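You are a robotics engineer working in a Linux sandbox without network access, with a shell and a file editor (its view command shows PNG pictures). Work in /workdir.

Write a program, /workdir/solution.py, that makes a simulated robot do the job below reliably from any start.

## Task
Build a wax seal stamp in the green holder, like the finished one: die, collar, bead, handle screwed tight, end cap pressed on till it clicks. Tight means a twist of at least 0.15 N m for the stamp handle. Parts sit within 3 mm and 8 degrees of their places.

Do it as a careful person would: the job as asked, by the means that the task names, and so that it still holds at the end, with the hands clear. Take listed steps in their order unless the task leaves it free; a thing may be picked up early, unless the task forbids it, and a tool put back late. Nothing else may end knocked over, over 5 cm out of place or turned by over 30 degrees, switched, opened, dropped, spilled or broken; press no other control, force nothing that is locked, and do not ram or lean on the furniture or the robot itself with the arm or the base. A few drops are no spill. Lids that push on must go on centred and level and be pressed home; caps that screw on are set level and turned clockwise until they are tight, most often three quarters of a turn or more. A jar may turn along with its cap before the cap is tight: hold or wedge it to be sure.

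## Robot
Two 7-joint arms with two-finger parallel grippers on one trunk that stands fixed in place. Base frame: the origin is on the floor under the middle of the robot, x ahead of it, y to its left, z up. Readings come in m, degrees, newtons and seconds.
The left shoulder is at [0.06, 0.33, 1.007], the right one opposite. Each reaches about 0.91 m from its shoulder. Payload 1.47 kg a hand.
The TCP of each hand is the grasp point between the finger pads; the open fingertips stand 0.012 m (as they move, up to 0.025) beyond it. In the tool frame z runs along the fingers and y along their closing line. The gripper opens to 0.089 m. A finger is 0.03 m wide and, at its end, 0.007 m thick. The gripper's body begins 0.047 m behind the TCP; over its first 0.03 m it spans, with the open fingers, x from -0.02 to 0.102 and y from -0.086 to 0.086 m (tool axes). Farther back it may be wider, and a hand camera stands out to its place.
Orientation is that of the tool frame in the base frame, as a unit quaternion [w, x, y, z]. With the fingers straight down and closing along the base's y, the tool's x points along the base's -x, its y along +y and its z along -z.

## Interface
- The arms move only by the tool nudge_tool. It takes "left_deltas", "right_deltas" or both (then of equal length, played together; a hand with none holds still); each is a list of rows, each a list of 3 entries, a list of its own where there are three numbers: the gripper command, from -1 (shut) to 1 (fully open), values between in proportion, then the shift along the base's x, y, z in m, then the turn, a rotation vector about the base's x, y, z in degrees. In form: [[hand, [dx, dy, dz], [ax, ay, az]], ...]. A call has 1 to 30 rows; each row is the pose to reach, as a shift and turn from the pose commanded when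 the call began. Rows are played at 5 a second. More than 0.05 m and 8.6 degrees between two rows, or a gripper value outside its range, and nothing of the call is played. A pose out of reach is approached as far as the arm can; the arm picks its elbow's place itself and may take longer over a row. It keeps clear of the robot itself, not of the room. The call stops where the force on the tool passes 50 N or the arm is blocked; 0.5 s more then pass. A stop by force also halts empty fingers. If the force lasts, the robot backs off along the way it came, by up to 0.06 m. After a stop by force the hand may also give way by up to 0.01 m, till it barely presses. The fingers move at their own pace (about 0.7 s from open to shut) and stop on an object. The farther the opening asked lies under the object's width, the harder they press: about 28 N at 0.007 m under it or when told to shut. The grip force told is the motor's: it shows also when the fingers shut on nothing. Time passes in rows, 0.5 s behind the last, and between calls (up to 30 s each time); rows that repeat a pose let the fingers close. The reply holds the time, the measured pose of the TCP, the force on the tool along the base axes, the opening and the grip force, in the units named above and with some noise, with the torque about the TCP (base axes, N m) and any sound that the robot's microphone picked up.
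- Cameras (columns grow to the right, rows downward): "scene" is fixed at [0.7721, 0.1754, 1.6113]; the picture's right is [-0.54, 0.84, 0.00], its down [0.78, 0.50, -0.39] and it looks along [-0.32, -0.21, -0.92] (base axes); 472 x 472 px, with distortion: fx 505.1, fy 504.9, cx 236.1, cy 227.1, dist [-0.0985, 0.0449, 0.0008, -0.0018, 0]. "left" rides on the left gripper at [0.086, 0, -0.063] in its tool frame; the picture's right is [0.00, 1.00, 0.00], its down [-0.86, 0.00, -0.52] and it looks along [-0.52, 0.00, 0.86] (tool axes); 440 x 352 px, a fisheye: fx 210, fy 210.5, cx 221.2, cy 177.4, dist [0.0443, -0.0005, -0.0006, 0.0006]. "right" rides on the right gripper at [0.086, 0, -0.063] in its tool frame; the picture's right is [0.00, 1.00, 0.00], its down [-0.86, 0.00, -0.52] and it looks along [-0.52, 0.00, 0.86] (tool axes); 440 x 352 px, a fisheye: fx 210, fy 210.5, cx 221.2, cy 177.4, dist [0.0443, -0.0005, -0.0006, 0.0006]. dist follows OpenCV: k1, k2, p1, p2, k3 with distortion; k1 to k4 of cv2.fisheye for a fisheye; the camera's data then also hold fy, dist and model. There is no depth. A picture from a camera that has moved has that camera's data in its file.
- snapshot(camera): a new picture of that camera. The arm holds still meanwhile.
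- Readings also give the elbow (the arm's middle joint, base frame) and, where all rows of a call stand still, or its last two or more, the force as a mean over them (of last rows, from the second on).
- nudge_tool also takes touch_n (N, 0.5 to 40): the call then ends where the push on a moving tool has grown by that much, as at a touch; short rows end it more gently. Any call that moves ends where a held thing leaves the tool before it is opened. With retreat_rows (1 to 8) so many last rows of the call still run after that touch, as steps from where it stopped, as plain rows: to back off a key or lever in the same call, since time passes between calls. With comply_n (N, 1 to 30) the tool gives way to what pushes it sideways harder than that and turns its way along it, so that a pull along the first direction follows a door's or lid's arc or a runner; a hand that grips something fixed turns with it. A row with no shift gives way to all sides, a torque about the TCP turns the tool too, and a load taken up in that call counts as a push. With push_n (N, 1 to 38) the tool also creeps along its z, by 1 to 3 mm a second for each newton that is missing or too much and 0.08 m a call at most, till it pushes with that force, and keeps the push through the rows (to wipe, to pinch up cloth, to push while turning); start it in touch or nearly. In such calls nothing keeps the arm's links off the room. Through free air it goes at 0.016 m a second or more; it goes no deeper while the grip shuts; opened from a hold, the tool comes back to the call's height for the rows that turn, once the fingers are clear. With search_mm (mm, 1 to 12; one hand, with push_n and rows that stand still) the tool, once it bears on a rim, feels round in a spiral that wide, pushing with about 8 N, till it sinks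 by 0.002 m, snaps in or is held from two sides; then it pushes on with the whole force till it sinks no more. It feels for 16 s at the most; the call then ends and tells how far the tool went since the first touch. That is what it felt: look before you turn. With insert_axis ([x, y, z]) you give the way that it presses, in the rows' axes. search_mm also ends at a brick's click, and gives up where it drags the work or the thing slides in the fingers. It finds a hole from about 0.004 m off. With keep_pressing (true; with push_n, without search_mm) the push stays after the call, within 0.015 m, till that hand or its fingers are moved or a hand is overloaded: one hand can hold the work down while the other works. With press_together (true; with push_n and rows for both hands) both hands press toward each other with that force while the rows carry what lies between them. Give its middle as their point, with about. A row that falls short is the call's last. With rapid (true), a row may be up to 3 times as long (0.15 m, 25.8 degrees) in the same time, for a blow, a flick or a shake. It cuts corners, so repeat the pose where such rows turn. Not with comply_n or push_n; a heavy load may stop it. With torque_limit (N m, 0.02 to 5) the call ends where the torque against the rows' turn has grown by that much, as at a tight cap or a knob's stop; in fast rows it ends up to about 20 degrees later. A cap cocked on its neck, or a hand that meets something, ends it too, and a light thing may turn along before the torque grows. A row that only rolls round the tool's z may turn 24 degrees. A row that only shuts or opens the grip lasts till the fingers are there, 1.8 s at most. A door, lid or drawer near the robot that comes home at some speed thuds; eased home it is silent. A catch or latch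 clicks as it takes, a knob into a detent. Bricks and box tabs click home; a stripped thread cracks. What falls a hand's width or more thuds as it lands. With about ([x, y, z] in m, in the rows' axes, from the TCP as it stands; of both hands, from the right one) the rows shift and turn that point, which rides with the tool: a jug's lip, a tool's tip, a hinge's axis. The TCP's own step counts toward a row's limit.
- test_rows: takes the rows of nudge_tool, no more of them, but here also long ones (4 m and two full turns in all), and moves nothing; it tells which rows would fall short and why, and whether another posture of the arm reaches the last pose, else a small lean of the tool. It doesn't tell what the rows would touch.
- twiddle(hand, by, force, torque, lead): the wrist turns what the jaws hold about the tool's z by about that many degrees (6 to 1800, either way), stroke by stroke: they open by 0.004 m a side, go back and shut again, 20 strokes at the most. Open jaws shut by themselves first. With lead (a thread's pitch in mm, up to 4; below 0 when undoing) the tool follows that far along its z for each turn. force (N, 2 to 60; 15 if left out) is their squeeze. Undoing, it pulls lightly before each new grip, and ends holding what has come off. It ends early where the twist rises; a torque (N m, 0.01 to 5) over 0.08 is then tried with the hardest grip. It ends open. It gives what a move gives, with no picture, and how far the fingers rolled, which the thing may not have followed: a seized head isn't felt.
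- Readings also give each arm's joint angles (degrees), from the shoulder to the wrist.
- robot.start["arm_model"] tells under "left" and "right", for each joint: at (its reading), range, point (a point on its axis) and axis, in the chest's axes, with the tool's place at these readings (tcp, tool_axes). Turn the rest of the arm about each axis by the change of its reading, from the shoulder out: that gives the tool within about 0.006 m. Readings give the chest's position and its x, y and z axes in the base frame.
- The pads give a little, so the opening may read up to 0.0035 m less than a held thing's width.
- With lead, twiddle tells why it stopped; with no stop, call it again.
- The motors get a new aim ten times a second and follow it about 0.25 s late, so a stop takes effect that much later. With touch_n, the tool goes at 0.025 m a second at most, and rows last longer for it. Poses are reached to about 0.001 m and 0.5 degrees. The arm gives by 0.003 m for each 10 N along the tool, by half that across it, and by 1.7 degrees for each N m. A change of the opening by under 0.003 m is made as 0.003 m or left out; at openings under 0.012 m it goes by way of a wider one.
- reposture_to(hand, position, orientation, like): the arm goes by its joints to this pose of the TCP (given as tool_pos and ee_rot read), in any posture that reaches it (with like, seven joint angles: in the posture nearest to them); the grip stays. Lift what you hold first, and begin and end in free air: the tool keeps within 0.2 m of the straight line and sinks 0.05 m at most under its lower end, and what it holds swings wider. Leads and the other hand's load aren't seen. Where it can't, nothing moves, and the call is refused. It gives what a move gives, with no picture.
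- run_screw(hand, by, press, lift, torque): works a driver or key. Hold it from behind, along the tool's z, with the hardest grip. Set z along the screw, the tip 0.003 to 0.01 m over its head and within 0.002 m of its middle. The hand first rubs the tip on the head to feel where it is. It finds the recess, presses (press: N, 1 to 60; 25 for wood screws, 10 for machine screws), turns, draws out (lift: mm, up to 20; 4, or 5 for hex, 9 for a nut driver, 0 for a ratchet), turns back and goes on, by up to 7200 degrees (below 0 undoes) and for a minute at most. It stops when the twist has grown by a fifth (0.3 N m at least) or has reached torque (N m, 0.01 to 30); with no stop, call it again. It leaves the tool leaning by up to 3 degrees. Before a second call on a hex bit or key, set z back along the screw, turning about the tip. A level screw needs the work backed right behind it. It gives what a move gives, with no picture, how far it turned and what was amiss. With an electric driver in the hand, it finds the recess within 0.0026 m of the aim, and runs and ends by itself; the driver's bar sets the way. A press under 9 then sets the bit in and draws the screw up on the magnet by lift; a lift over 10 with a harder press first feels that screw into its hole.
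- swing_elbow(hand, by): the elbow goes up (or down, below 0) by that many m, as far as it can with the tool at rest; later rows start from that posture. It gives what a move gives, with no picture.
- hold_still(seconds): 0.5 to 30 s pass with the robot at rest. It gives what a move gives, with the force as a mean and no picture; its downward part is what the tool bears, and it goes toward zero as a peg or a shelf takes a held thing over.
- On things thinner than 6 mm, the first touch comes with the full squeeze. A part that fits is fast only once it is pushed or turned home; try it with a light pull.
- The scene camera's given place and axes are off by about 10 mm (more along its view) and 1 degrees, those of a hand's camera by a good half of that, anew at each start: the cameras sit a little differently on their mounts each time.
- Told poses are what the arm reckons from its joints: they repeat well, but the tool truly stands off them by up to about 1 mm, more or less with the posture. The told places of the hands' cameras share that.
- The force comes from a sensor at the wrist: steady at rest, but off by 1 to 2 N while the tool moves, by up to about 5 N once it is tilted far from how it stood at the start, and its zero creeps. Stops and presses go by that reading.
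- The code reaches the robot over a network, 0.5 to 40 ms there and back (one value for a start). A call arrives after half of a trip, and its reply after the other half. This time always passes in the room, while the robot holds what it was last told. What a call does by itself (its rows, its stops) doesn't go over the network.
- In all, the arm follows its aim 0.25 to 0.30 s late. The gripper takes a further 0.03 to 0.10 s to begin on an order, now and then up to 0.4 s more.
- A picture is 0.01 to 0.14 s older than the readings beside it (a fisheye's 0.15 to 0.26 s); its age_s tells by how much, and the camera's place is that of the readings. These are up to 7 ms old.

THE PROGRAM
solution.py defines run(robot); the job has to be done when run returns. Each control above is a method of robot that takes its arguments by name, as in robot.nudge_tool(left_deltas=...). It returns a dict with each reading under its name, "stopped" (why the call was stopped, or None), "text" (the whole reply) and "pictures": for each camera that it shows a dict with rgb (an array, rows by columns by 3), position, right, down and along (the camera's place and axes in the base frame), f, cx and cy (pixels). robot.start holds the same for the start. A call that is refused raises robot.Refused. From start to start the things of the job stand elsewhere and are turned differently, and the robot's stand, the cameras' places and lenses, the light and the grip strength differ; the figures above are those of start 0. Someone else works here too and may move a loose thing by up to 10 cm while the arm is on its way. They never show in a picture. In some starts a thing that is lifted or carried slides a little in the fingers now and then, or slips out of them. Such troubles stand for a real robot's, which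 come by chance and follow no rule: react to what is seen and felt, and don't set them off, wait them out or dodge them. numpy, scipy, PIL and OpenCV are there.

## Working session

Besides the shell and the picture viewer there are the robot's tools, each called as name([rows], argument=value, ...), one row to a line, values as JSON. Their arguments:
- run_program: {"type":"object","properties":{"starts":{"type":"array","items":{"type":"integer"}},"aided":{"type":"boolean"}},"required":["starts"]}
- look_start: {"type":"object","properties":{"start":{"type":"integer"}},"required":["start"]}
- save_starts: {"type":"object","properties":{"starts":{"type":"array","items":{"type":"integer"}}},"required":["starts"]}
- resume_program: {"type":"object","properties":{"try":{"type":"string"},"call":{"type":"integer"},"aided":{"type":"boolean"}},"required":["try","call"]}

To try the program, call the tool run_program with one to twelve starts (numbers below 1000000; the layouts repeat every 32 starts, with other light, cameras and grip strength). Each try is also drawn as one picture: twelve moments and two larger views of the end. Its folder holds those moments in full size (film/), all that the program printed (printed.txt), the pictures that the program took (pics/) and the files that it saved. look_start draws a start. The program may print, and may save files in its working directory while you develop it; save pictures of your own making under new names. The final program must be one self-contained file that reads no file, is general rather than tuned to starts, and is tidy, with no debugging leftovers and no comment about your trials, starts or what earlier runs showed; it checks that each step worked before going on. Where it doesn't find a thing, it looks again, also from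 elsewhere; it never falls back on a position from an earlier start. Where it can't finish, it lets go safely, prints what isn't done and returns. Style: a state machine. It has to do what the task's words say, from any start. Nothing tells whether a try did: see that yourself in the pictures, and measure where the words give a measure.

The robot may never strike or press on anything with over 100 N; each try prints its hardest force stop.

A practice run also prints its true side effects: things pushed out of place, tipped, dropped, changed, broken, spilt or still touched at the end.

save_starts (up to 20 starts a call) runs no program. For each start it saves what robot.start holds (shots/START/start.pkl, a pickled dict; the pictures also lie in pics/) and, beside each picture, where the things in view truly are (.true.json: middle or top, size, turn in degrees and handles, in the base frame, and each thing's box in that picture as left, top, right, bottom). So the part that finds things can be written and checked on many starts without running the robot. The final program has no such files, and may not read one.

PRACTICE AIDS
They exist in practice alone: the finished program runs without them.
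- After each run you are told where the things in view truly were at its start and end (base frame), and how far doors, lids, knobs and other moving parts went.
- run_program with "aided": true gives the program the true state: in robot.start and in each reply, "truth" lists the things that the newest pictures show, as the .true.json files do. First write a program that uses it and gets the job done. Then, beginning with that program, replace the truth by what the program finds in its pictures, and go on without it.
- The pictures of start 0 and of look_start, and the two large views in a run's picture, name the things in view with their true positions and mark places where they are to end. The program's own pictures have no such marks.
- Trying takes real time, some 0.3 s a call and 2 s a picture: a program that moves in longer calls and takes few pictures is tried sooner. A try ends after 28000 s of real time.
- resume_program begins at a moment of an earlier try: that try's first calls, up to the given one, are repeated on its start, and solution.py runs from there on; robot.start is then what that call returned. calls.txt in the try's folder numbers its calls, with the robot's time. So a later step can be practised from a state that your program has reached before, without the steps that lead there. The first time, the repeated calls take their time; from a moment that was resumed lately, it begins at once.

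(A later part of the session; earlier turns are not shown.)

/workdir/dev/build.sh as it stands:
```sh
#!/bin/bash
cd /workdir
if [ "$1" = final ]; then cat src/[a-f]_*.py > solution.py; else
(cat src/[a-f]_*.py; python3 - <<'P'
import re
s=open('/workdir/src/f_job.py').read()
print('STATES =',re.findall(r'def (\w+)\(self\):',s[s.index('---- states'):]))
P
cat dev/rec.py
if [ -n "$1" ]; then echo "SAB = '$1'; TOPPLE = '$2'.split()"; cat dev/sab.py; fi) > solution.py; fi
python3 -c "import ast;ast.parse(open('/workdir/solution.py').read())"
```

run_program(starts=[192,193,194,195,196,197,198,199,200,201,202,203], aided=true)

```text
start 192: the program ran to its end; ended at 56 s after 24 calls; force stops 0; side effects: none; picture: runs/034_start192/film.png
truly, at the start (base frame, m): die holder middle [0.574, 0.085, 0.773], turned 12.0 degrees; square bee die middle [0.618, 0.201, 0.784], turned 67.0 degrees; stamp collar middle [0.669, 0.158, 0.766], turned 174.0 degrees; porcelain bead middle [0.755, -0.029, 0.766], turned 69.0 degrees; stamp handle middle [0.584, -0.114, 0.775], turned -77.0 degrees; brass end cap middle [0.74, 0.114, 0.766], turned -140.0 degrees; finished seal stamp middle [0.69, -0.165, 0.811], turned -100.0 degrees
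truly, at the end (base frame, m): die holder middle [0.574, 0.085, 0.773], turned 12.0 degrees; square bee die middle [0.618, 0.201, 0.784], turned 67.0 degrees; stamp collar middle [0.669, 0.158, 0.766], turned 174.0 degrees; porcelain bead middle [0.755, -0.029, 0.766], turned 69.0 degrees; stamp handle middle [0.584, -0.114, 0.775], turned -77.0 degrees; brass end cap middle [0.74, 0.114, 0.766], turned -140.0 degrees; finished seal stamp middle [0.69, -0.165, 0.811], turned -100.0 degrees; sleigh envelope middle [0.904, -0.074, 0.766], turned -113.0 degrees; grey receipt card middle [0.924, 0.013, 0.769], turned -92.0 degrees; teddy bear envelope middle [0.943, -0.082, 0.766], turned -113.0 degrees
truly, parts that move: top check of the blue pad turns from 0 (shut) to 170 (open) degrees: -0 at the start, -0 to -0 on the way, -0 at the end; top check of the purple pad turns from 0 (shut) to 170 (open) degrees: -0 at the start, -0 to -0 on the way, -0 at the end; black album cover turns from 0 (shut) to 178 (open) degrees: -0 at the start, -0 to -0 on the way, -0 at the end
on.py", line 1581, in state
    return f(self)
  File "solution.py", line 1307, in survey
    calibrate([copy(t) for t in self.others()], [v for v in views if v.mount is mount], [mount], (4, 3, 2, 2))
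               ~~~~^^^
TypeError: 'module' object is not callable. Did you mean: 'copy.copy(...)'?

start 193: the program ran to its end; ended at 56 s after 24 calls; force stops 0; side effects: none; picture: runs/034_start193/film.png
truly, at the start (base frame, m): die holder middle [0.691, -0.096, 0.773], turned 67.0 degrees; square bee die middle [0.69, -0.186, 0.784], turned -4.0 degrees; stamp collar middle [0.735, 0.062, 0.766], turned 43.0 degrees; porcelain bead middle [0.61, 0.177, 0.766], turned 165.0 degrees; stamp handle middle [0.621, -0.249, 0.775], turned 140.0 degrees; brass end cap middle [0.678, 0.033, 0.766], turned -95.0 degrees; finished seal stamp middle [0.69, -0.265, 0.811], turned -100.0 degrees
truly, at the end (base frame, m): die holder middle [0.691, -0.096, 0.773], turned 67.0 degrees; square bee die middle [0.69, -0.186, 0.784], turned -4.0 degrees; stamp collar middle [0.735, 0.062, 0.766], turned 43.0 degrees; porcelain bead middle [0.61, 0.177, 0.766], turned 165.0 degrees; stamp handle middle [0.621, -0.249, 0.775], turned 140.0 degrees; brass end cap middle [0.678, 0.033, 0.766], turned -95.0 degrees; finished seal stamp middle [0.69, -0.265, 0.811], turned -100.0 degrees; sleigh envelope middle [0.904, -0.174, 0.766], turned -113.0 degrees; grey receipt card middle [0.924, -0.087, 0.769], turned -92.0 degrees; manila tag card middle [0.924, -0.034, 0.768], turned -80.0 degrees
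truly, parts that move: red diamond book cover turns from 0 (shut) to 178 (open) degrees: -0 at the start, -0 to -0 on the way, -0 at the end; top check of the blue pad turns from 0 (shut) to 170 (open) degrees: -0 at the start, -0 to -0 on the way, -0 at the end
on.py", line 1581, in state
    return f(self)
  File "solution.py", line 1307, in survey
    calibrate([copy(t) for t in self.others()], [v for v in views if v.mount is mount], [mount], (4, 3, 2, 2))
               ~~~~^^^
TypeError: 'module' object is not callable. Did you mean: 'copy.copy(...)'?

start 194: the program ran to its end; ended at 56 s after 24 calls; force stops 0; side effects: none; picture: runs/034_start194/film.png
truly, at the start (base frame, m): die holder middle [0.64, 0.057, 0.773], turned 113.0 degrees; square bee die middle [0.631, 0.191, 0.784], turned 125.0 degrees; stamp collar middle [0.746, 0.203, 0.766], turned -93.0 degrees; porcelain bead middle [0.706, 0.254, 0.766], turned -84.0 degrees; stamp handle middle [0.639, -0.18, 0.775], turned 116.0 degrees; brass end cap middle [0.753, -0.008, 0.766], turned 20.0 degrees; finished seal stamp middle [0.69, -0.115, 0.811], turned -100.0 degrees
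truly, at the end (base frame, m): die holder middle [0.64, 0.057, 0.773], turned 113.0 degrees; square bee die middle [0.631, 0.191, 0.784], turned 125.0 degrees; stamp collar middle [0.746, 0.203, 0.766], turned -93.0 degrees; porcelain bead middle [0.706, 0.254, 0.766], turned -84.0 degrees; stamp handle middle [0.639, -0.18, 0.775], turned 116.0 degrees; brass end cap middle [0.753, -0.008, 0.766], turned 20.0 degrees; finished seal stamp middle [0.69, -0.115, 0.811], turned -100.0 degrees; sleigh envelope middle [0.904, -0.024, 0.766], turned -113.0 degrees; teddy bear envelope middle [0.943, -0.032, 0.766], turned -113.0 degrees
truly, parts that move: black album cover turns from 0 (shut) to 178 (open) degrees: -0 at the start, -0 to -0 on the way, -0 at the end; top check of the blue pad turns from 0 (shut) to 170 (open) degrees: -0 at the start, -0 to -0 on the way, -0 at the end; top check of the purple pad turns from 0 (shut) to 170 (open) degrees: -0 at the start, -0 to -0 on the way, -0 at the end
on.py", line 1581, in state
    return f(self)
  File "solution.py", line 1307, in survey
    calibrate([copy(t) for t in self.others()], [v for v in views if v.mount is mount], [mount], (4, 3, 2, 2))
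               ~~~~^^^
TypeError: 'module' object is not callable. Did you mean: 'copy.copy(...)'?

start 195: the program ran to its end; ended at 56 s after 24 calls; force stops 0; side effects: none; picture: runs/034_start195/film.png
truly, at the start (base frame, m): die holder middle [0.665, 0.036, 0.773], turned 173.0 degrees; square bee die middle [0.657, 0.26, 0.784], turned -177.0 degrees; stamp collar middle [0.712, 0.241, 0.766], turned -174.0 degrees; porcelain bead middle [0.78, 0.027, 0.766], turned 76.0 degrees; stamp handle middle [0.563, 0.186, 0.775], turned -140.0 degrees; brass end cap middle [0.635, 0.157, 0.766], turned 34.0 degrees; finished seal stamp middle [0.69, -0.115, 0.811], turned -100.0 degrees
truly, at the end (base frame, m): die holder middle [0.665, 0.036, 0.773], turned 173.0 degrees; square bee die middle [0.657, 0.26, 0.784], turned -177.0 degrees; stamp collar middle [0.712, 0.241, 0.766], turned -174.0 degrees; porcelain bead middle [0.78, 0.027, 0.766], turned 76.0 degrees; stamp handle middle [0.563, 0.186, 0.775], turned -140.0 degrees; brass end cap middle [0.635, 0.157, 0.766], turned 34.0 degrees; finished seal stamp middle [0.69, -0.115, 0.811], turned -100.0 degrees; sleigh envelope middle [0.904, -0.024, 0.766], turned -113.0 degrees; teddy bear envelope middle [0.943, -0.032, 0.766], turned -113.0 degrees
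truly, parts that move: black album cover turns from 0 (shut) to 178 (open) degrees: -0 at the start, -0 to -0 on the way, -0 at the end; top check of the blue pad turns from 0 (shut) to 170 (open) degrees: -0 at the start, -0 to -0 on the way, -0 at the end; top check of the purple pad turns from 0 (shut) to 170 (open) degrees: -0 at the start, -0 to -0 on the way, -0 at the end
on.py", line 1581, in state
    return f(self)
  File "solution.py", line 1307, in survey
    calibrate([copy(t) for t in self.others()], [v for v in views if v.mount is mount], [mount], (4, 3, 2, 2))
               ~~~~^^^
TypeError: 'module' object is not callable. Did you mean: 'copy.copy(...)'?

start 196: the program ran to its end; ended at 57 s after 24 calls; force stops 0; side effects: none; picture: runs/034_start196/film.png
truly, at the start (base frame, m): die holder middle [0.66, 0.046, 0.773], turned -136.0 degrees; square bee die middle [0.715, -0.108, 0.784], turned -168.0 degrees; stamp collar middle [0.575, -0.287, 0.766], turned -165.0 degrees; porcelain bead middle [0.641, -0.087, 0.766], turned -102.0 degrees; stamp handle middle [0.545, -0.067, 0.775], turned 136.0 degrees; brass end cap middle [0.634, -0.159, 0.766], turned 105.0 degrees; finished seal stamp middle [0.64, -0.315, 0.811], turned -100.0 degrees
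truly, at the end (base frame, m): die holder middle [0.66, 0.046, 0.773], turned -136.0 degrees; square bee die middle [0.715, -0.108, 0.784], turned -168.0 degrees; stamp collar middle [0.575, -0.287, 0.766], turned -165.0 degrees; porcelain bead middle [0.641, -0.087, 0.766], turned -102.0 degrees; stamp handle middle [0.545, -0.067, 0.775], turned 136.0 degrees; brass end cap middle [0.634, -0.159, 0.766], turned 105.0 degrees; finished seal stamp middle [0.64, -0.315, 0.811], turned -100.0 degrees; manila tag card middle [0.874, -0.084, 0.768], turned -80.0 degrees; grey receipt card middle [0.874, -0.137, 0.769], turned -92.0 degrees; sleigh envelope middle [0.854, -0.224, 0.766], turned -113.0 degrees; postage stamp middle [0.906, -0.109, 0.771], turned -125.0 degrees; postage stamp middle [0.911, -0.133, 0.772], turned -111.0 degrees; vellum stamp envelope middle [0.923, -0.115, 0.772], turned -97.0 degrees; postage stamp middle [0.921, -0.1, 0.771], turned -63.0 degrees; teddy bear envelope middle [0.893, -0.232, 0.766], turned -113.0 degrees; postage stamp middle [0.933, -0.142, 0.771], turned -62.0 degrees
truly, parts that move: red diamond book cover turns from 0 (shut) to 178 (open) degrees: -0 at the start, -0 to -0 on the way, -0 at the end
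on.py", line 1581, in state
    return f(self)
  File "solution.py", line 1307, in survey
    calibrate([copy(t) for t in self.others()], [v for v in views if v.mount is mount], [mount], (4, 3, 2, 2))
               ~~~~^^^
TypeError: 'module' object is not callable. Did you mean: 'copy.copy(...)'?

start 197: the program ran to its end; ended at 57 s after 24 calls; force stops 0; side effects: none; picture: runs/034_start197/film.png
truly, at the start (base frame, m): die holder middle [0.668, -0.024, 0.773], turned 69.0 degrees; square bee die middle [0.647, 0.084, 0.784], turned -77.0 degrees; stamp collar middle [0.611, -0.14, 0.766], turned 47.0 degrees; porcelain bead middle [0.616, 0.153, 0.766], turned -175.0 degrees; stamp handle middle [0.68, -0.13, 0.775], turned -54.0 degrees; brass end cap middle [0.686, 0.134, 0.766], turned -66.0 degrees; finished seal stamp middle [0.69, -0.215, 0.811], turned -100.0 degrees
truly, at the end (base frame, m): die holder middle [0.668, -0.024, 0.773], turned 69.0 degrees; square bee die middle [0.647, 0.084, 0.784], turned -77.0 degrees; stamp collar middle [0.611, -0.14, 0.766], turned 47.0 degrees; porcelain bead middle [0.616, 0.153, 0.766], turned -175.0 degrees; stamp handle middle [0.68, -0.13, 0.775], turned -54.0 degrees; brass end cap middle [0.686, 0.134, 0.766], turned -66.0 degrees; finished seal stamp middle [0.69, -0.215, 0.811], turned -100.0 degrees; sleigh envelope middle [0.904, -0.124, 0.766], turned -113.0 degrees; grey receipt card middle [0.924, -0.037, 0.769], turned -92.0 degrees; manila tag card middle [0.924, 0.016, 0.768], turned -80.0 degrees; teddy bear envelope middle [0.943, -0.132, 0.766], turned -113.0 degrees
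truly, parts that move: top check of the blue pad turns from 0 (shut) to 170 (open) degrees: -0 at the start, -0 to -0 on the way, -0 at the end; top check of the purple pad turns from 0 (shut) to 170 (open) degrees: -0 at the start, -0 to -0 on the way, -0 at the end
on.py", line 1581, in state
    return f(self)
  File "solution.py", line 1307, in survey
    calibrate([copy(t) for t in self.others()], [v for v in views if v.mount is mount], [mount], (4, 3, 2, 2))
               ~~~~^^^
TypeError: 'module' object is not callable. Did you mean: 'copy.copy(...)'?

start 198: the program ran to its end; ended at 56 s after 24 calls; force stops 0; side effects: none; picture: runs/034_start198/film.png
truly, at the start (base frame, m): die holder middle [0.626, 0.067, 0.773], turned -92.0 degrees; square bee die middle [0.645, -0.047, 0.784], turned 155.0 degrees; stamp collar middle [0.706, 0.121, 0.766], turned 93.0 degrees; porcelain bead middle [0.745, -0.223, 0.766], turned -170.0 degrees; stamp handle middle [0.611, -0.199, 0.775], turned 169.0 degrees; brass end cap middle [0.723, -0.082, 0.766], turned -34.0 degrees
truly, at the end (base frame, m): die holder middle [0.626, 0.067, 0.773], turned -92.0 degrees; square bee die middle [0.645, -0.047, 0.784], turned 155.0 degrees; stamp collar middle [0.706, 0.121, 0.766], turned 93.0 degrees; porcelain bead middle [0.745, -0.223, 0.766], turned -170.0 degrees; stamp handle middle [0.611, -0.199, 0.775], turned 169.0 degrees; brass end cap middle [0.723, -0.082, 0.766], turned -34.0 degrees; finished seal stamp middle [0.69, -0.315, 0.811], turned -100.0 degrees; manila tag card middle [0.924, -0.084, 0.768], turned -80.0 degrees; grey receipt card middle [0.924, -0.137, 0.769], turned -92.0 degrees; sleigh envelope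 middle [0.904, -0.224, 0.766], turned -113.0 degrees
truly, parts that move: red diamond book cover turns from 0 (shut) to 178 (open) degrees: -0 at the start, -0 to -0 on the way, -0 at the end
on.py", line 1581, in state
    return f(self)
  File "solution.py", line 1307, in survey
    calibrate([copy(t) for t in self.others()], [v for v in views if v.mount is mount], [mount], (4, 3, 2, 2))
               ~~~~^^^
TypeError: 'module' object is not callable. Did you mean: 'copy.copy(...)'?

start 199: the program ran to its end; ended at 56 s after 24 calls; force stops 0; side effects: none; picture: runs/034_start199/film.png
truly, at the start (base frame, m): die holder middle [0.715, 0.124, 0.773], turned -71.0 degrees; square bee die middle [0.619, 0.118, 0.784], turned 156.0 degrees; stamp collar middle [0.544, 0.068, 0.766], turned -30.0 degrees; porcelain bead middle [0.543, 0.015, 0.766], turned -117.0 degrees; stamp handle middle [0.771, 0.003, 0.775], turned 107.0 degrees; brass end cap middle [0.63, 0.234, 0.766], turned -129.0 degrees; finished seal stamp middle [0.69, -0.015, 0.811], turned -100.0 degrees
truly, at the end (base frame, m): die holder middle [0.715, 0.124, 0.773], turned -71.0 degrees; square bee die middle [0.619, 0.118, 0.784], turned 156.0 degrees; stamp collar middle [0.544, 0.068, 0.766], turned -30.0 degrees; porcelain bead middle [0.543, 0.015, 0.766], turned -117.0 degrees; stamp handle middle [0.771, 0.003, 0.775], turned 107.0 degrees; brass end cap middle [0.63, 0.234, 0.766], turned -129.0 degrees; finished seal stamp middle [0.69, -0.015, 0.811], turned -100.0 degrees; black album cover middle [0.876, -0.281, 0.771], turned to -0.0 degrees (shut 0.0, open 178.0); top check of the blue pad middle [0.925, -0.144, 0.774], turned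 to -0.0 degrees (shut 0.0, open 170.0); black album middle [0.876, -0.284, 0.766], turned 88.0 degrees; guest check pad middle [0.93, -0.147, 0.771], turned -126.0 degrees; top check of the purple pad middle [0.933, -0.143, 0.767], turned to -0.0 degrees (shut 0.0, open 170.0); sleigh envelope middle [0.904, 0.076, 0.766], turned -113.0 degrees; guest check pad middle [0.938, -0.145, 0.764], turned -115.0 degrees
truly, parts that move: top check of the blue pad turns from 0 (shut) to 170 (open) degrees: -0 at the start, -0 to -0 on the way, -0 at the end; black album cover turns from 0 (shut) to 178 (open) degrees: -0 at the start, -0 to -0 on the way, -0 at the end; top check of the purple pad turns from 0 (shut) to 170 (open) degrees: -0 at the start, -0 to -0 on the way, -0 at the end
on.py", line 1581, in state
    return f(self)
  File "solution.py", line 1307, in survey
    calibrate([copy(t) for t in self.others()], [v for v in views if v.mount is mount], [mount], (4, 3, 2, 2))
               ~~~~^^^
TypeError: 'module' object is not callable. Did you mean: 'copy.copy(...)'?

start 200: the program ran to its end; ended at 56 s after 24 calls; force stops 0; side effects: none; picture: runs/034_start200/film.png
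truly, at the start (base frame, m): die holder middle [0.648, -0.08, 0.773], turned 76.0 degrees; square bee die middle [0.601, 0.033, 0.784], turned -2.0 degrees; stamp collar middle [0.573, -0.232, 0.766], turned 131.0 degrees; porcelain bead middle [0.692, 0.069, 0.766], turned -43.0 degrees; stamp handle middle [0.533, 0.031, 0.775], turned 4.0 degrees; brass end cap middle [0.622, 0.11, 0.766], turned -50.0 degrees; finished seal stamp middle [0.69, -0.165, 0.811], turned -100.0 degrees
truly, at the end (base frame, m): die holder middle [0.648, -0.08, 0.773], turned 76.0 degrees; square bee die middle [0.601, 0.033, 0.784], turned -2.0 degrees; stamp collar middle [0.573, -0.232, 0.766], turned 131.0 degrees; porcelain bead middle [0.692, 0.069, 0.766], turned -43.0 degrees; stamp handle middle [0.533, 0.031, 0.775], turned 4.0 degrees; brass end cap middle [0.622, 0.11, 0.766], turned -50.0 degrees; finished seal stamp middle [0.69, -0.165, 0.811], turned -100.0 degrees; sleigh envelope middle [0.904, -0.074, 0.766], turned -113.0 degrees; grey receipt card middle [0.924, 0.013, 0.769], turned -92.0 degrees; teddy bear envelope middle [0.943, -0.082, 0.766], turned -113.0 degrees
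truly, parts that move: top check of the blue pad turns from 0 (shut) to 170 (open) degrees: -0 at the start, -0 to -0 on the way, -0 at the end; top check of the purple pad turns from 0 (shut) to 170 (open) degrees: -0 at the start, -0 to -0 on the way, -0 at the end; black album cover turns from 0 (shut) to 178 (open) degrees: -0 at the start, -0 to -0 on the way, -0 at the end
on.py", line 1581, in state
    return f(self)
  File "solution.py", line 1307, in survey
    calibrate([copy(t) for t in self.others()], [v for v in views if v.mount is mount], [mount], (4, 3, 2, 2))
               ~~~~^^^
TypeError: 'module' object is not callable. Did you mean: 'copy.copy(...)'?

start 201: the program ran to its end; ended at 56 s after 24 calls; force stops 0; side effects: none; picture: runs/034_start201/film.png
truly, at the start (base frame, m): die holder middle [0.648, -0.117, 0.773], turned 92.0 degrees; square bee die middle [0.572, -0.009, 0.784], turned -53.0 degrees; stamp collar middle [0.574, 0.13, 0.766], turned 20.0 degrees; porcelain bead middle [0.767, -0.135, 0.766], turned 79.0 degrees; stamp handle middle [0.706, 0.075, 0.775], turned -78.0 degrees; brass end cap middle [0.583, -0.245, 0.766], turned -67.0 degrees; finished seal stamp middle [0.69, -0.215, 0.811], turned -100.0 degrees
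truly, at the end (base frame, m): die holder middle [0.648, -0.117, 0.773], turned 92.0 degrees; square bee die middle [0.572, -0.009, 0.784], turned -53.0 degrees; stamp collar middle [0.574, 0.13, 0.766], turned 20.0 degrees; porcelain bead middle [0.767, -0.135, 0.766], turned 79.0 degrees; stamp handle middle [0.706, 0.075, 0.775], turned -78.0 degrees; brass end cap middle [0.583, -0.245, 0.766], turned -67.0 degrees; finished seal stamp middle [0.69, -0.215, 0.811], turned -100.0 degrees; sleigh envelope middle [0.904, -0.124, 0.766], turned -113.0 degrees; grey receipt card middle [0.924, -0.037, 0.769], turned -92.0 degrees; manila tag card middle [0.924, 0.016, 0.768], turned -80.0 degrees; teddy bear envelope middle [0.943, -0.132, 0.766], turned -113.0 degrees
truly, parts that move: top check of the blue pad turns from 0 (shut) to 170 (open) degrees: -0 at the start, -0 to -0 on the way, -0 at the end; top check of the purple pad turns from 0 (shut) to 170 (open) degrees: -0 at the start, -0 to -0 on the way, -0 at the end
on.py", line 1581, in state
    return f(self)
  File "solution.py", line 1307, in survey
    calibrate([copy(t) for t in self.others()], [v for v in views if v.mount is mount], [mount], (4, 3, 2, 2))
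               ~~~~^^^
TypeError: 'module' object is not callable. Did you mean: 'copy.copy(...)'?

start 202: the program ran to its end; ended at 56 s after 24 calls; force stops 0; side effects: none; picture: runs/034_start202/film.png
truly, at the start (base frame, m): die holder middle [0.685, -0.019, 0.773], turned 92.0 degrees; square bee die middle [0.566, -0.054, 0.784], turned 51.0 degrees; stamp collar middle [0.56, -0.142, 0.766], turned -173.0 degrees; porcelain bead middle [0.552, -0.285, 0.766], turned -169.0 degrees; stamp handle middle [0.756, -0.136, 0.775], turned -74.0 degrees; brass end cap middle [0.688, -0.183, 0.766], turned 177.0 degrees; finished seal stamp middle [0.69, -0.265, 0.811], turned -100.0 degrees
truly, at the end (base frame, m): die holder middle [0.685, -0.019, 0.773], turned 92.0 degrees; square bee die middle [0.566, -0.054, 0.784], turned 51.0 degrees; stamp collar middle [0.56, -0.142, 0.766], turned -173.0 degrees; porcelain bead middle [0.552, -0.285, 0.766], turned -169.0 degrees; stamp handle middle [0.756, -0.136, 0.775], turned -74.0 degrees; brass end cap middle [0.688, -0.183, 0.766], turned 177.0 degrees; finished seal stamp middle [0.69, -0.265, 0.811], turned -100.0 degrees; sleigh envelope middle [0.904, -0.174, 0.766], turned -113.0 degrees; grey receipt card middle [0.924, -0.087, 0.769], turned -92.0 degrees; manila tag card middle [0.924, -0.034, 0.768], turned -80.0 degrees
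truly, parts that move: red diamond book cover turns from 0 (shut) to 178 (open) degrees: -0 at the start, -0 to -0 on the way, -0 at the end; top check of the blue pad turns from 0 (shut) to 170 (open) degrees: -0 at the start, -0 to -0 on the way, -0 at the end
on.py", line 1581, in state
    return f(self)
  File "solution.py", line 1307, in survey
    calibrate([copy(t) for t in self.others()], [v for v in views if v.mount is mount], [mount], (4, 3, 2, 2))
               ~~~~^^^
TypeError: 'module' object is not callable. Did you mean: 'copy.copy(...)'?

start 203: the program ran to its end; ended at 56 s after 24 calls; force stops 0; side effects: none; picture: runs/034_start203/film.png
truly, at the start (base frame, m): die holder middle [0.662, -0.096, 0.773], turned -155.0 degrees; square bee die middle [0.562, -0.007, 0.784], turned 83.0 degrees; stamp collar middle [0.548, 0.083, 0.766], turned -30.0 degrees; porcelain bead middle [0.572, -0.188, 0.766], turned 19.0 degrees; stamp handle middle [0.685, -0.204, 0.775], turned 91.0 degrees; brass end cap middle [0.519, -0.142, 0.766], turned -65.0 degrees; finished seal stamp middle [0.64, -0.315, 0.811], turned -100.0 degrees
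truly, at the end (base frame, m): die holder middle [0.662, -0.096, 0.773], turned -155.0 degrees; square bee die middle [0.562, -0.007, 0.784], turned 83.0 degrees; stamp collar middle [0.548, 0.083, 0.766], turned -30.0 degrees; porcelain bead middle [0.572, -0.188, 0.766], turned 19.0 degrees; stamp handle middle [0.685, -0.204, 0.775], turned 91.0 degrees; brass end cap middle [0.519, -0.142, 0.766], turned -65.0 degrees; finished seal stamp middle [0.64, -0.315, 0.811], turned -100.0 degrees; manila tag card middle [0.874, -0.084, 0.768], turned -80.0 degrees; grey receipt card middle [0.874, -0.137, 0.769], turned -92.0 degrees; sleigh envelope middle [0.854, -0.224, 0.766], turned -113.0 degrees; postage stamp middle [0.906, -0.109, 0.771], turned -125.0 degrees; postage stamp middle [0.911, -0.133, 0.772], turned -111.0 degrees; vellum stamp envelope middle [0.923, -0.115, 0.772], turned -97.0 degrees; postage stamp middle [0.921, -0.1, 0.771], turned -63.0 degrees; teddy bear envelope middle [0.893, -0.232, 0.766], turned -113.0 degrees; postage stamp middle [0.933, -0.142, 0.771], turned -62.0 degrees
truly, parts that move: red diamond book cover turns from 0 (shut) to 178 (open) degrees: -0 at the start, -0 to -0 on the way, -0 at the end
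on.py", line 1581, in state
    return f(self)
  File "solution.py", line 1307, in survey
    calibrate([copy(t) for t in self.others()], [v for v in views if v.mount is mount], [mount], (4, 3, 2, 2))
               ~~~~^^^
TypeError: 'module' object is not callable. Did you mean: 'copy.copy(...)'?
```

```bash
cd /workdir; cat dev/rec.py; grep -n "copy" dev/sab.py
```

```text
import pickle, traceback, copy, builtins, time as _time
NAMES={'die holder':'holder','square bee die':'die','stamp collar':'collar','porcelain bead':'bead','stamp handle':'handle','brass end cap':'cap','finished seal stamp':'sample'}
_lines = []
_open = [False]
def print(*a, end='\n'):
    t = ' '.join(str(x) for x in a)
    if _open[0] and not t.startswith('['): _lines[-1] += ' ' + t
    else: _lines.append(t)
    _open[0] = end != '\n'
class Recorder:
    def __init__(s, robot):
        s._r = robot; s.start = robot.start; s.Refused = robot.Refused
        s.log = [('start', {}, robot.start)]; s.truth = {}; s.clock = 0; s.job = None
        s.note(robot.start)
    def note(s, r):
        s.clock = r.get('clock', s.clock)
        for t in r.get('truth', []) or []:
            if t['name'] in NAMES: s.truth[NAMES[t['name']]] = t
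    def __getattr__(s, name):
        f = getattr(s._r, name)
        def call(**kw):
            r = f(**kw); j = s.job
            r2 = dict(r)
            if name != 'snapshot': r2.pop('pictures', None)
            else: r2['job'] = dict(things={n: t.pose.copy() for n, t in j.things.items()}, hold=None if j.hold is None else j.hold.copy(), built=list(j.built), mounts={a.name: a.mount.copy() for a in j.arms}, state=j.state_name, handled=j.handled)
            s.log.append((name, kw, r2)); s.note(r)
            if name == 'test_rows' and 'short' in r['text']: print('   test:', r['text'][:170])
            if name == 'twiddle': print('   twiddle', kw['by'], kw['torque'], r['fingers rolled'], bool(r['stopped']), round(r[j.arm.name + '_tool_pos'][2], 4))
            if j.state_name in ('insert', 'press') and j.hold is not None and ('search_mm' in kw or 'touch_n' in kw):
                n = j.handled; print('   search' if 'search_mm' in kw else '   feel', 'rest', round((r[j.arm.name + '_tool_pos'][2] - j.arm.pose[2, 3] + j.arm.offset[2] + j.foot - REST[n]) / MM, 1), r[j.arm.name + '_force'])
            if r.get('heard'): print('   heard', r['heard'])
            if r.get('stopped') and 'as much as was asked' not in r['stopped'] and 'torque asked' not in r['stopped'] and 'it sank' not in r['stopped']: print('   stopped:', r['stopped'][:150])
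            if name == 'snapshot' and j.state_name not in ('survey', 'search') and len(j.built) < 5:
                n = j.handled
                for t in r.get('truth', []) or []:
                    if NAMES.get(t['name']) == n and n in j.things and j.state_name != 'release':
                        T = j.arm.pose @ j.hold if j.hold is not None else j.things[n].pose
                        c = apply(T, UP * {'die': .0245, 'collar': .006, 'bead': .0065, 'handle': .029, 'cap': .006}[n])
                        print('   pic', len(s.log) - 1, 'true-believed', np.round((np.array(t['centre']) - c) * 1e3, 1), 'tilt', t['tilt'], 'yaw', t['yaw'])
            return r
        return call
def _traced(name, f):
    def state(self):
        self.state_name = name
        print('[%d %.0fs] %s' % (len(self.robot.log) - 1, self.robot.clock, name))
        return f(self)
    state.__name__ = name
    return state
for _n in STATES: setattr(Job, _n, _traced(_n, getattr(Job, _n)))
_last = {}
def _spy(n):
    f = globals()[n]
    def g(*a, **k):
        r = _last[n] = f(*a, **k); return r
    globals()[n] = g
for _n in ('find', 'likeness', 'covering', 'reversed_cap'): _spy(_n)
def _after(n):
    def deco(h):
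        f = getattr(Job, n)
        def g(self, *a, **k):
            before = {m: t.pose.copy() for m, t in self.things.items()}; hold = self.hold
            r = f(self, *a, **k); h(self, r, before, hold, *a); return r
        g.__name__ = n; setattr(Job, n, g)
    return deco
@_after('locate')
def _(self, r, before, hold, name, *a):
    print("   find", name, *["%.2f %s" % (s, "*" * (t is self.things.get(name)) + str(t.middle.round(3)) + "ULI"[t.lying + 2 * t.inverted]) for s, t in sorted(_last['find'], key=lambda f: -f[0])[:3]] or ["0"])
@_after('on_seat')
def _(self, r, before, hold, *a): print("   seat", self.due, round(_last['covering'] - 0.15 if self.due == 'collar' else _last['likeness'][0], 2))
@_after('see_hold')
def _(self, r, before, hold, view): print("   hold", np.round((self.hold - hold)[:2, 3] / MM, 2), "slid", round(self.slid / MM, 1), np.round(gap(self.hold, hold)[1], 1), np.round(likeness(self.part, [view]), 2))
@_after('see_work')
def _(self, r, before, hold, views):
    h = self.things['holder']; o = "   holder %s %.2f" % (np.round((h.pose - before['holder'])[:2, 3] / MM, 2), _last['likeness'][0])
    if r and self.built: st = self.things['stamp']; o += " stamp %s %.2f" % (np.round((st.pose - h.pose)[:2, 3] / MM, 2), likeness(st, views, self.others(''))[0])
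    print(o)
@_after('choose')
def _(self, r, *a): p = self.plan; print(self.part.name, p.arm.name, p.aim, np.round(p.grasp[:3]), round(p.grasp.aside / MM), p.grasp.flat, hand_angles(p.place).round(), p.place[:2, 3].round(2))
@_after('approach')
def _(self, r, before, hold): print("   near", round(_last['likeness'][0], 2), np.round((self.part.pose - before[self.handled])[:2, 3] / MM, 1), 'REVERSED' * bool(_last.pop('reversed_cap', 0)))
def run(robot0):
    robot = Recorder(robot0); job = robot.job = Job(robot); job.state_name = ''
    try: job.run()
    except KeyboardInterrupt: print("ABORT")
    except Exception: print(traceback.format_exc())
    finally:
        pickle.dump(robot.log, open('log.pkl', 'wb')); open('trace.txt', 'w').write('\n'.join(_lines) + '\n')
        builtins.print(_lines[-1][-300:])
```

```bash
cd /workdir; sed -i 's/^import pickle, traceback, copy, builtins, time as _time/import pickle, traceback, builtins/' dev/rec.py; grep -n "_time" dev/rec.py dev/sab.py; dev/build.sh
```

```text
(no output)
```

run_program(starts=[194,195,196], aided=true)

```text
start 194: the program ran to its end; ended at 481 s after 147 calls; force stops 0; side effects: none; picture: runs/035_start194/film.png
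truly, at the start (base frame, m): die holder middle [0.64, 0.057, 0.773], turned 113.0 degrees; square bee die middle [0.631, 0.191, 0.784], turned 125.0 degrees; stamp collar middle [0.746, 0.203, 0.766], turned -93.0 degrees; porcelain bead middle [0.706, 0.254, 0.766], turned -84.0 degrees; stamp handle middle [0.639, -0.18, 0.775], turned 116.0 degrees; brass end cap middle [0.753, -0.008, 0.766], turned 20.0 degrees; finished seal stamp middle [0.69, -0.115, 0.811], turned -100.0 degrees
truly, at the end (base frame, m): die holder middle [0.64, 0.057, 0.773], turned 113.0 degrees; square bee die middle [0.64, 0.058, 0.806], turned 113.0 degrees; stamp collar middle [0.64, 0.058, 0.801], turned -127.0 degrees; porcelain bead middle [0.641, 0.058, 0.813], turned -100.0 degrees; stamp handle middle [0.64, 0.058, 0.849], turned -135.0 degrees; brass end cap middle [0.64, 0.058, 0.878], turned 23.0 degrees
truly, parts that move: black album cover turns from 0 (shut) to 178 (open) degrees: -0 at the start, -0 to -0 on the way, -0 at the end; top check of the blue pad turns from 0 (shut) to 170 (open) degrees: -0 at the start, -0 to -0 on the way, -0 at the end; top check of the purple pad turns from 0 (shut) to 170 (open) degrees: -0 at the start, -0 to -0 on the way, -0 at the end
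The stamp is built.

start 195: the program ran to its end; ended at 454 s after 137 calls; force stops 0; side effects: none; picture: runs/035_start195/film.png
truly, at the start (base frame, m): die holder middle [0.665, 0.036, 0.773], turned 173.0 degrees; square bee die middle [0.657, 0.26, 0.784], turned -177.0 degrees; stamp collar middle [0.712, 0.241, 0.766], turned -174.0 degrees; porcelain bead middle [0.78, 0.027, 0.766], turned 76.0 degrees; stamp handle middle [0.563, 0.186, 0.775], turned -140.0 degrees; brass end cap middle [0.635, 0.157, 0.766], turned 34.0 degrees; finished seal stamp middle [0.69, -0.115, 0.811], turned -100.0 degrees
truly, at the end (base frame, m): die holder middle [0.665, 0.036, 0.773], turned 173.0 degrees; square bee die middle [0.665, 0.036, 0.806], turned 175.0 degrees; stamp collar middle [0.666, 0.036, 0.801], turned 170.0 degrees; porcelain bead middle [0.666, 0.036, 0.813], turned 75.0 degrees; stamp handle middle [0.665, 0.036, 0.849], turned 135.0 degrees; brass end cap middle [0.665, 0.036, 0.878], turned 25.0 degrees
truly, parts that move: black album cover turns from 0 (shut) to 178 (open) degrees: -0 at the start, -0 to -0 on the way, -0 at the end; top check of the blue pad turns from 0 (shut) to 170 (open) degrees: -0 at the start, -0 to -0 on the way, -0 at the end; top check of the purple pad turns from 0 (shut) to 170 (open) degrees: -0 at the start, -0 to -0 on the way, -0 at the end; red diamond book cover turns from 0 (shut) to 178 (open) degrees: -0 at the start, -0 to -0 on the way, -0 at the end
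The stamp is built.

start 196: the program ran to its end; ended at 483 s after 138 calls; force stops 0; side effects: none; picture: runs/035_start196/film.png
truly, at the start (base frame, m): die holder middle [0.66, 0.046, 0.773], turned -136.0 degrees; square bee die middle [0.715, -0.108, 0.784], turned -168.0 degrees; stamp collar middle [0.575, -0.287, 0.766], turned -165.0 degrees; porcelain bead middle [0.641, -0.087, 0.766], turned -102.0 degrees; stamp handle middle [0.545, -0.067, 0.775], turned 136.0 degrees; brass end cap middle [0.634, -0.159, 0.766], turned 105.0 degrees; finished seal stamp middle [0.64, -0.315, 0.811], turned -100.0 degrees
truly, at the end (base frame, m): die holder middle [0.66, 0.046, 0.773], turned -138.0 degrees; square bee die middle [0.66, 0.046, 0.806], turned -137.0 degrees; stamp collar middle [0.661, 0.046, 0.801], turned -154.0 degrees; porcelain bead middle [0.661, 0.046, 0.813], turned -95.0 degrees; stamp handle middle [0.66, 0.046, 0.849], turned -170.0 degrees; brass end cap middle [0.66, 0.046, 0.878], turned 120.0 degrees; finished seal stamp middle [0.64, -0.315, 0.811], turned -100.0 degrees
truly, parts that move: red diamond book cover turns from 0 (shut) to 178 (open) degrees: -0 at the start, -0 to -0 on the way, -0 at the end; top check of the blue pad turns from 0 (shut) to 170 (open) degrees: -0 at the start, -0 to -0 on the way, -0 at the end; top check of the purple pad turns from 0 (shut) to 170 (open) degrees: -0 at the start, -0 to -0 on the way, -0 at the end
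The stamp is built.
```

```bash
cd /workdir; python3 dev/sm.py 035 | grep -v "search rest"; cat dev/sm.py
```

```text
035_start194 Scagylir| cagy?ncagylir| cagylir| cagydncagyliwtr| cagylipr| . The stamp is built.
      The collar left the fingers.
035_start195 Sca?ncagylir| cagylir| cagylir| cagydncagyliwtr| cagylipr| . The stamp is built.
         near 0.0 [0. 0.] 
035_start196 Sca?ncagylir| cagylir| cagylir| cagydncagyliwtr| cagylipr| . The stamp is built.
         near 0.0 [0. 0.] 
import sys,glob,re
for f in sorted(glob.glob('/workdir/runs/%s_start*/trace.txt'%sys.argv[1]),key=lambda f:int(re.search(r'start(\d+)',f)[1])):
    L=open(f).read().split('\n'); st=[l.split()[-1] for l in L if l.startswith('[')]
    ab=dict(prepare='',search='?',survey='S',choose='c',approach='a',grasp='g',carry='y',align='l',insert='i',release='r',record='| ',set_down='d',inspect='n',screw='w',tighten='t',press='p',park='.')
    print(f.split('/')[-2],''.join(ab.get(s,'<%s>'%s) for s in st),L[-2][:60])
    for l in [l for l in L if not re.search(r"search \[.*sank|seat \w+ 0.[012]|seat collar -0|left the tool", l)]:
        m=re.search(r'(find \w+|near|seat \w+) (\S+)',l) if 'find sample' not in l else None
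        low=m and not float(m[2])>=0.5
        if low or re.search(r'fell|toppl|Traceback|Trouble|stopped|left the|heard thud|bear |Error|search \[.*None|REVERSED|slid [1-9]',l): print('     ',l[:110])
```

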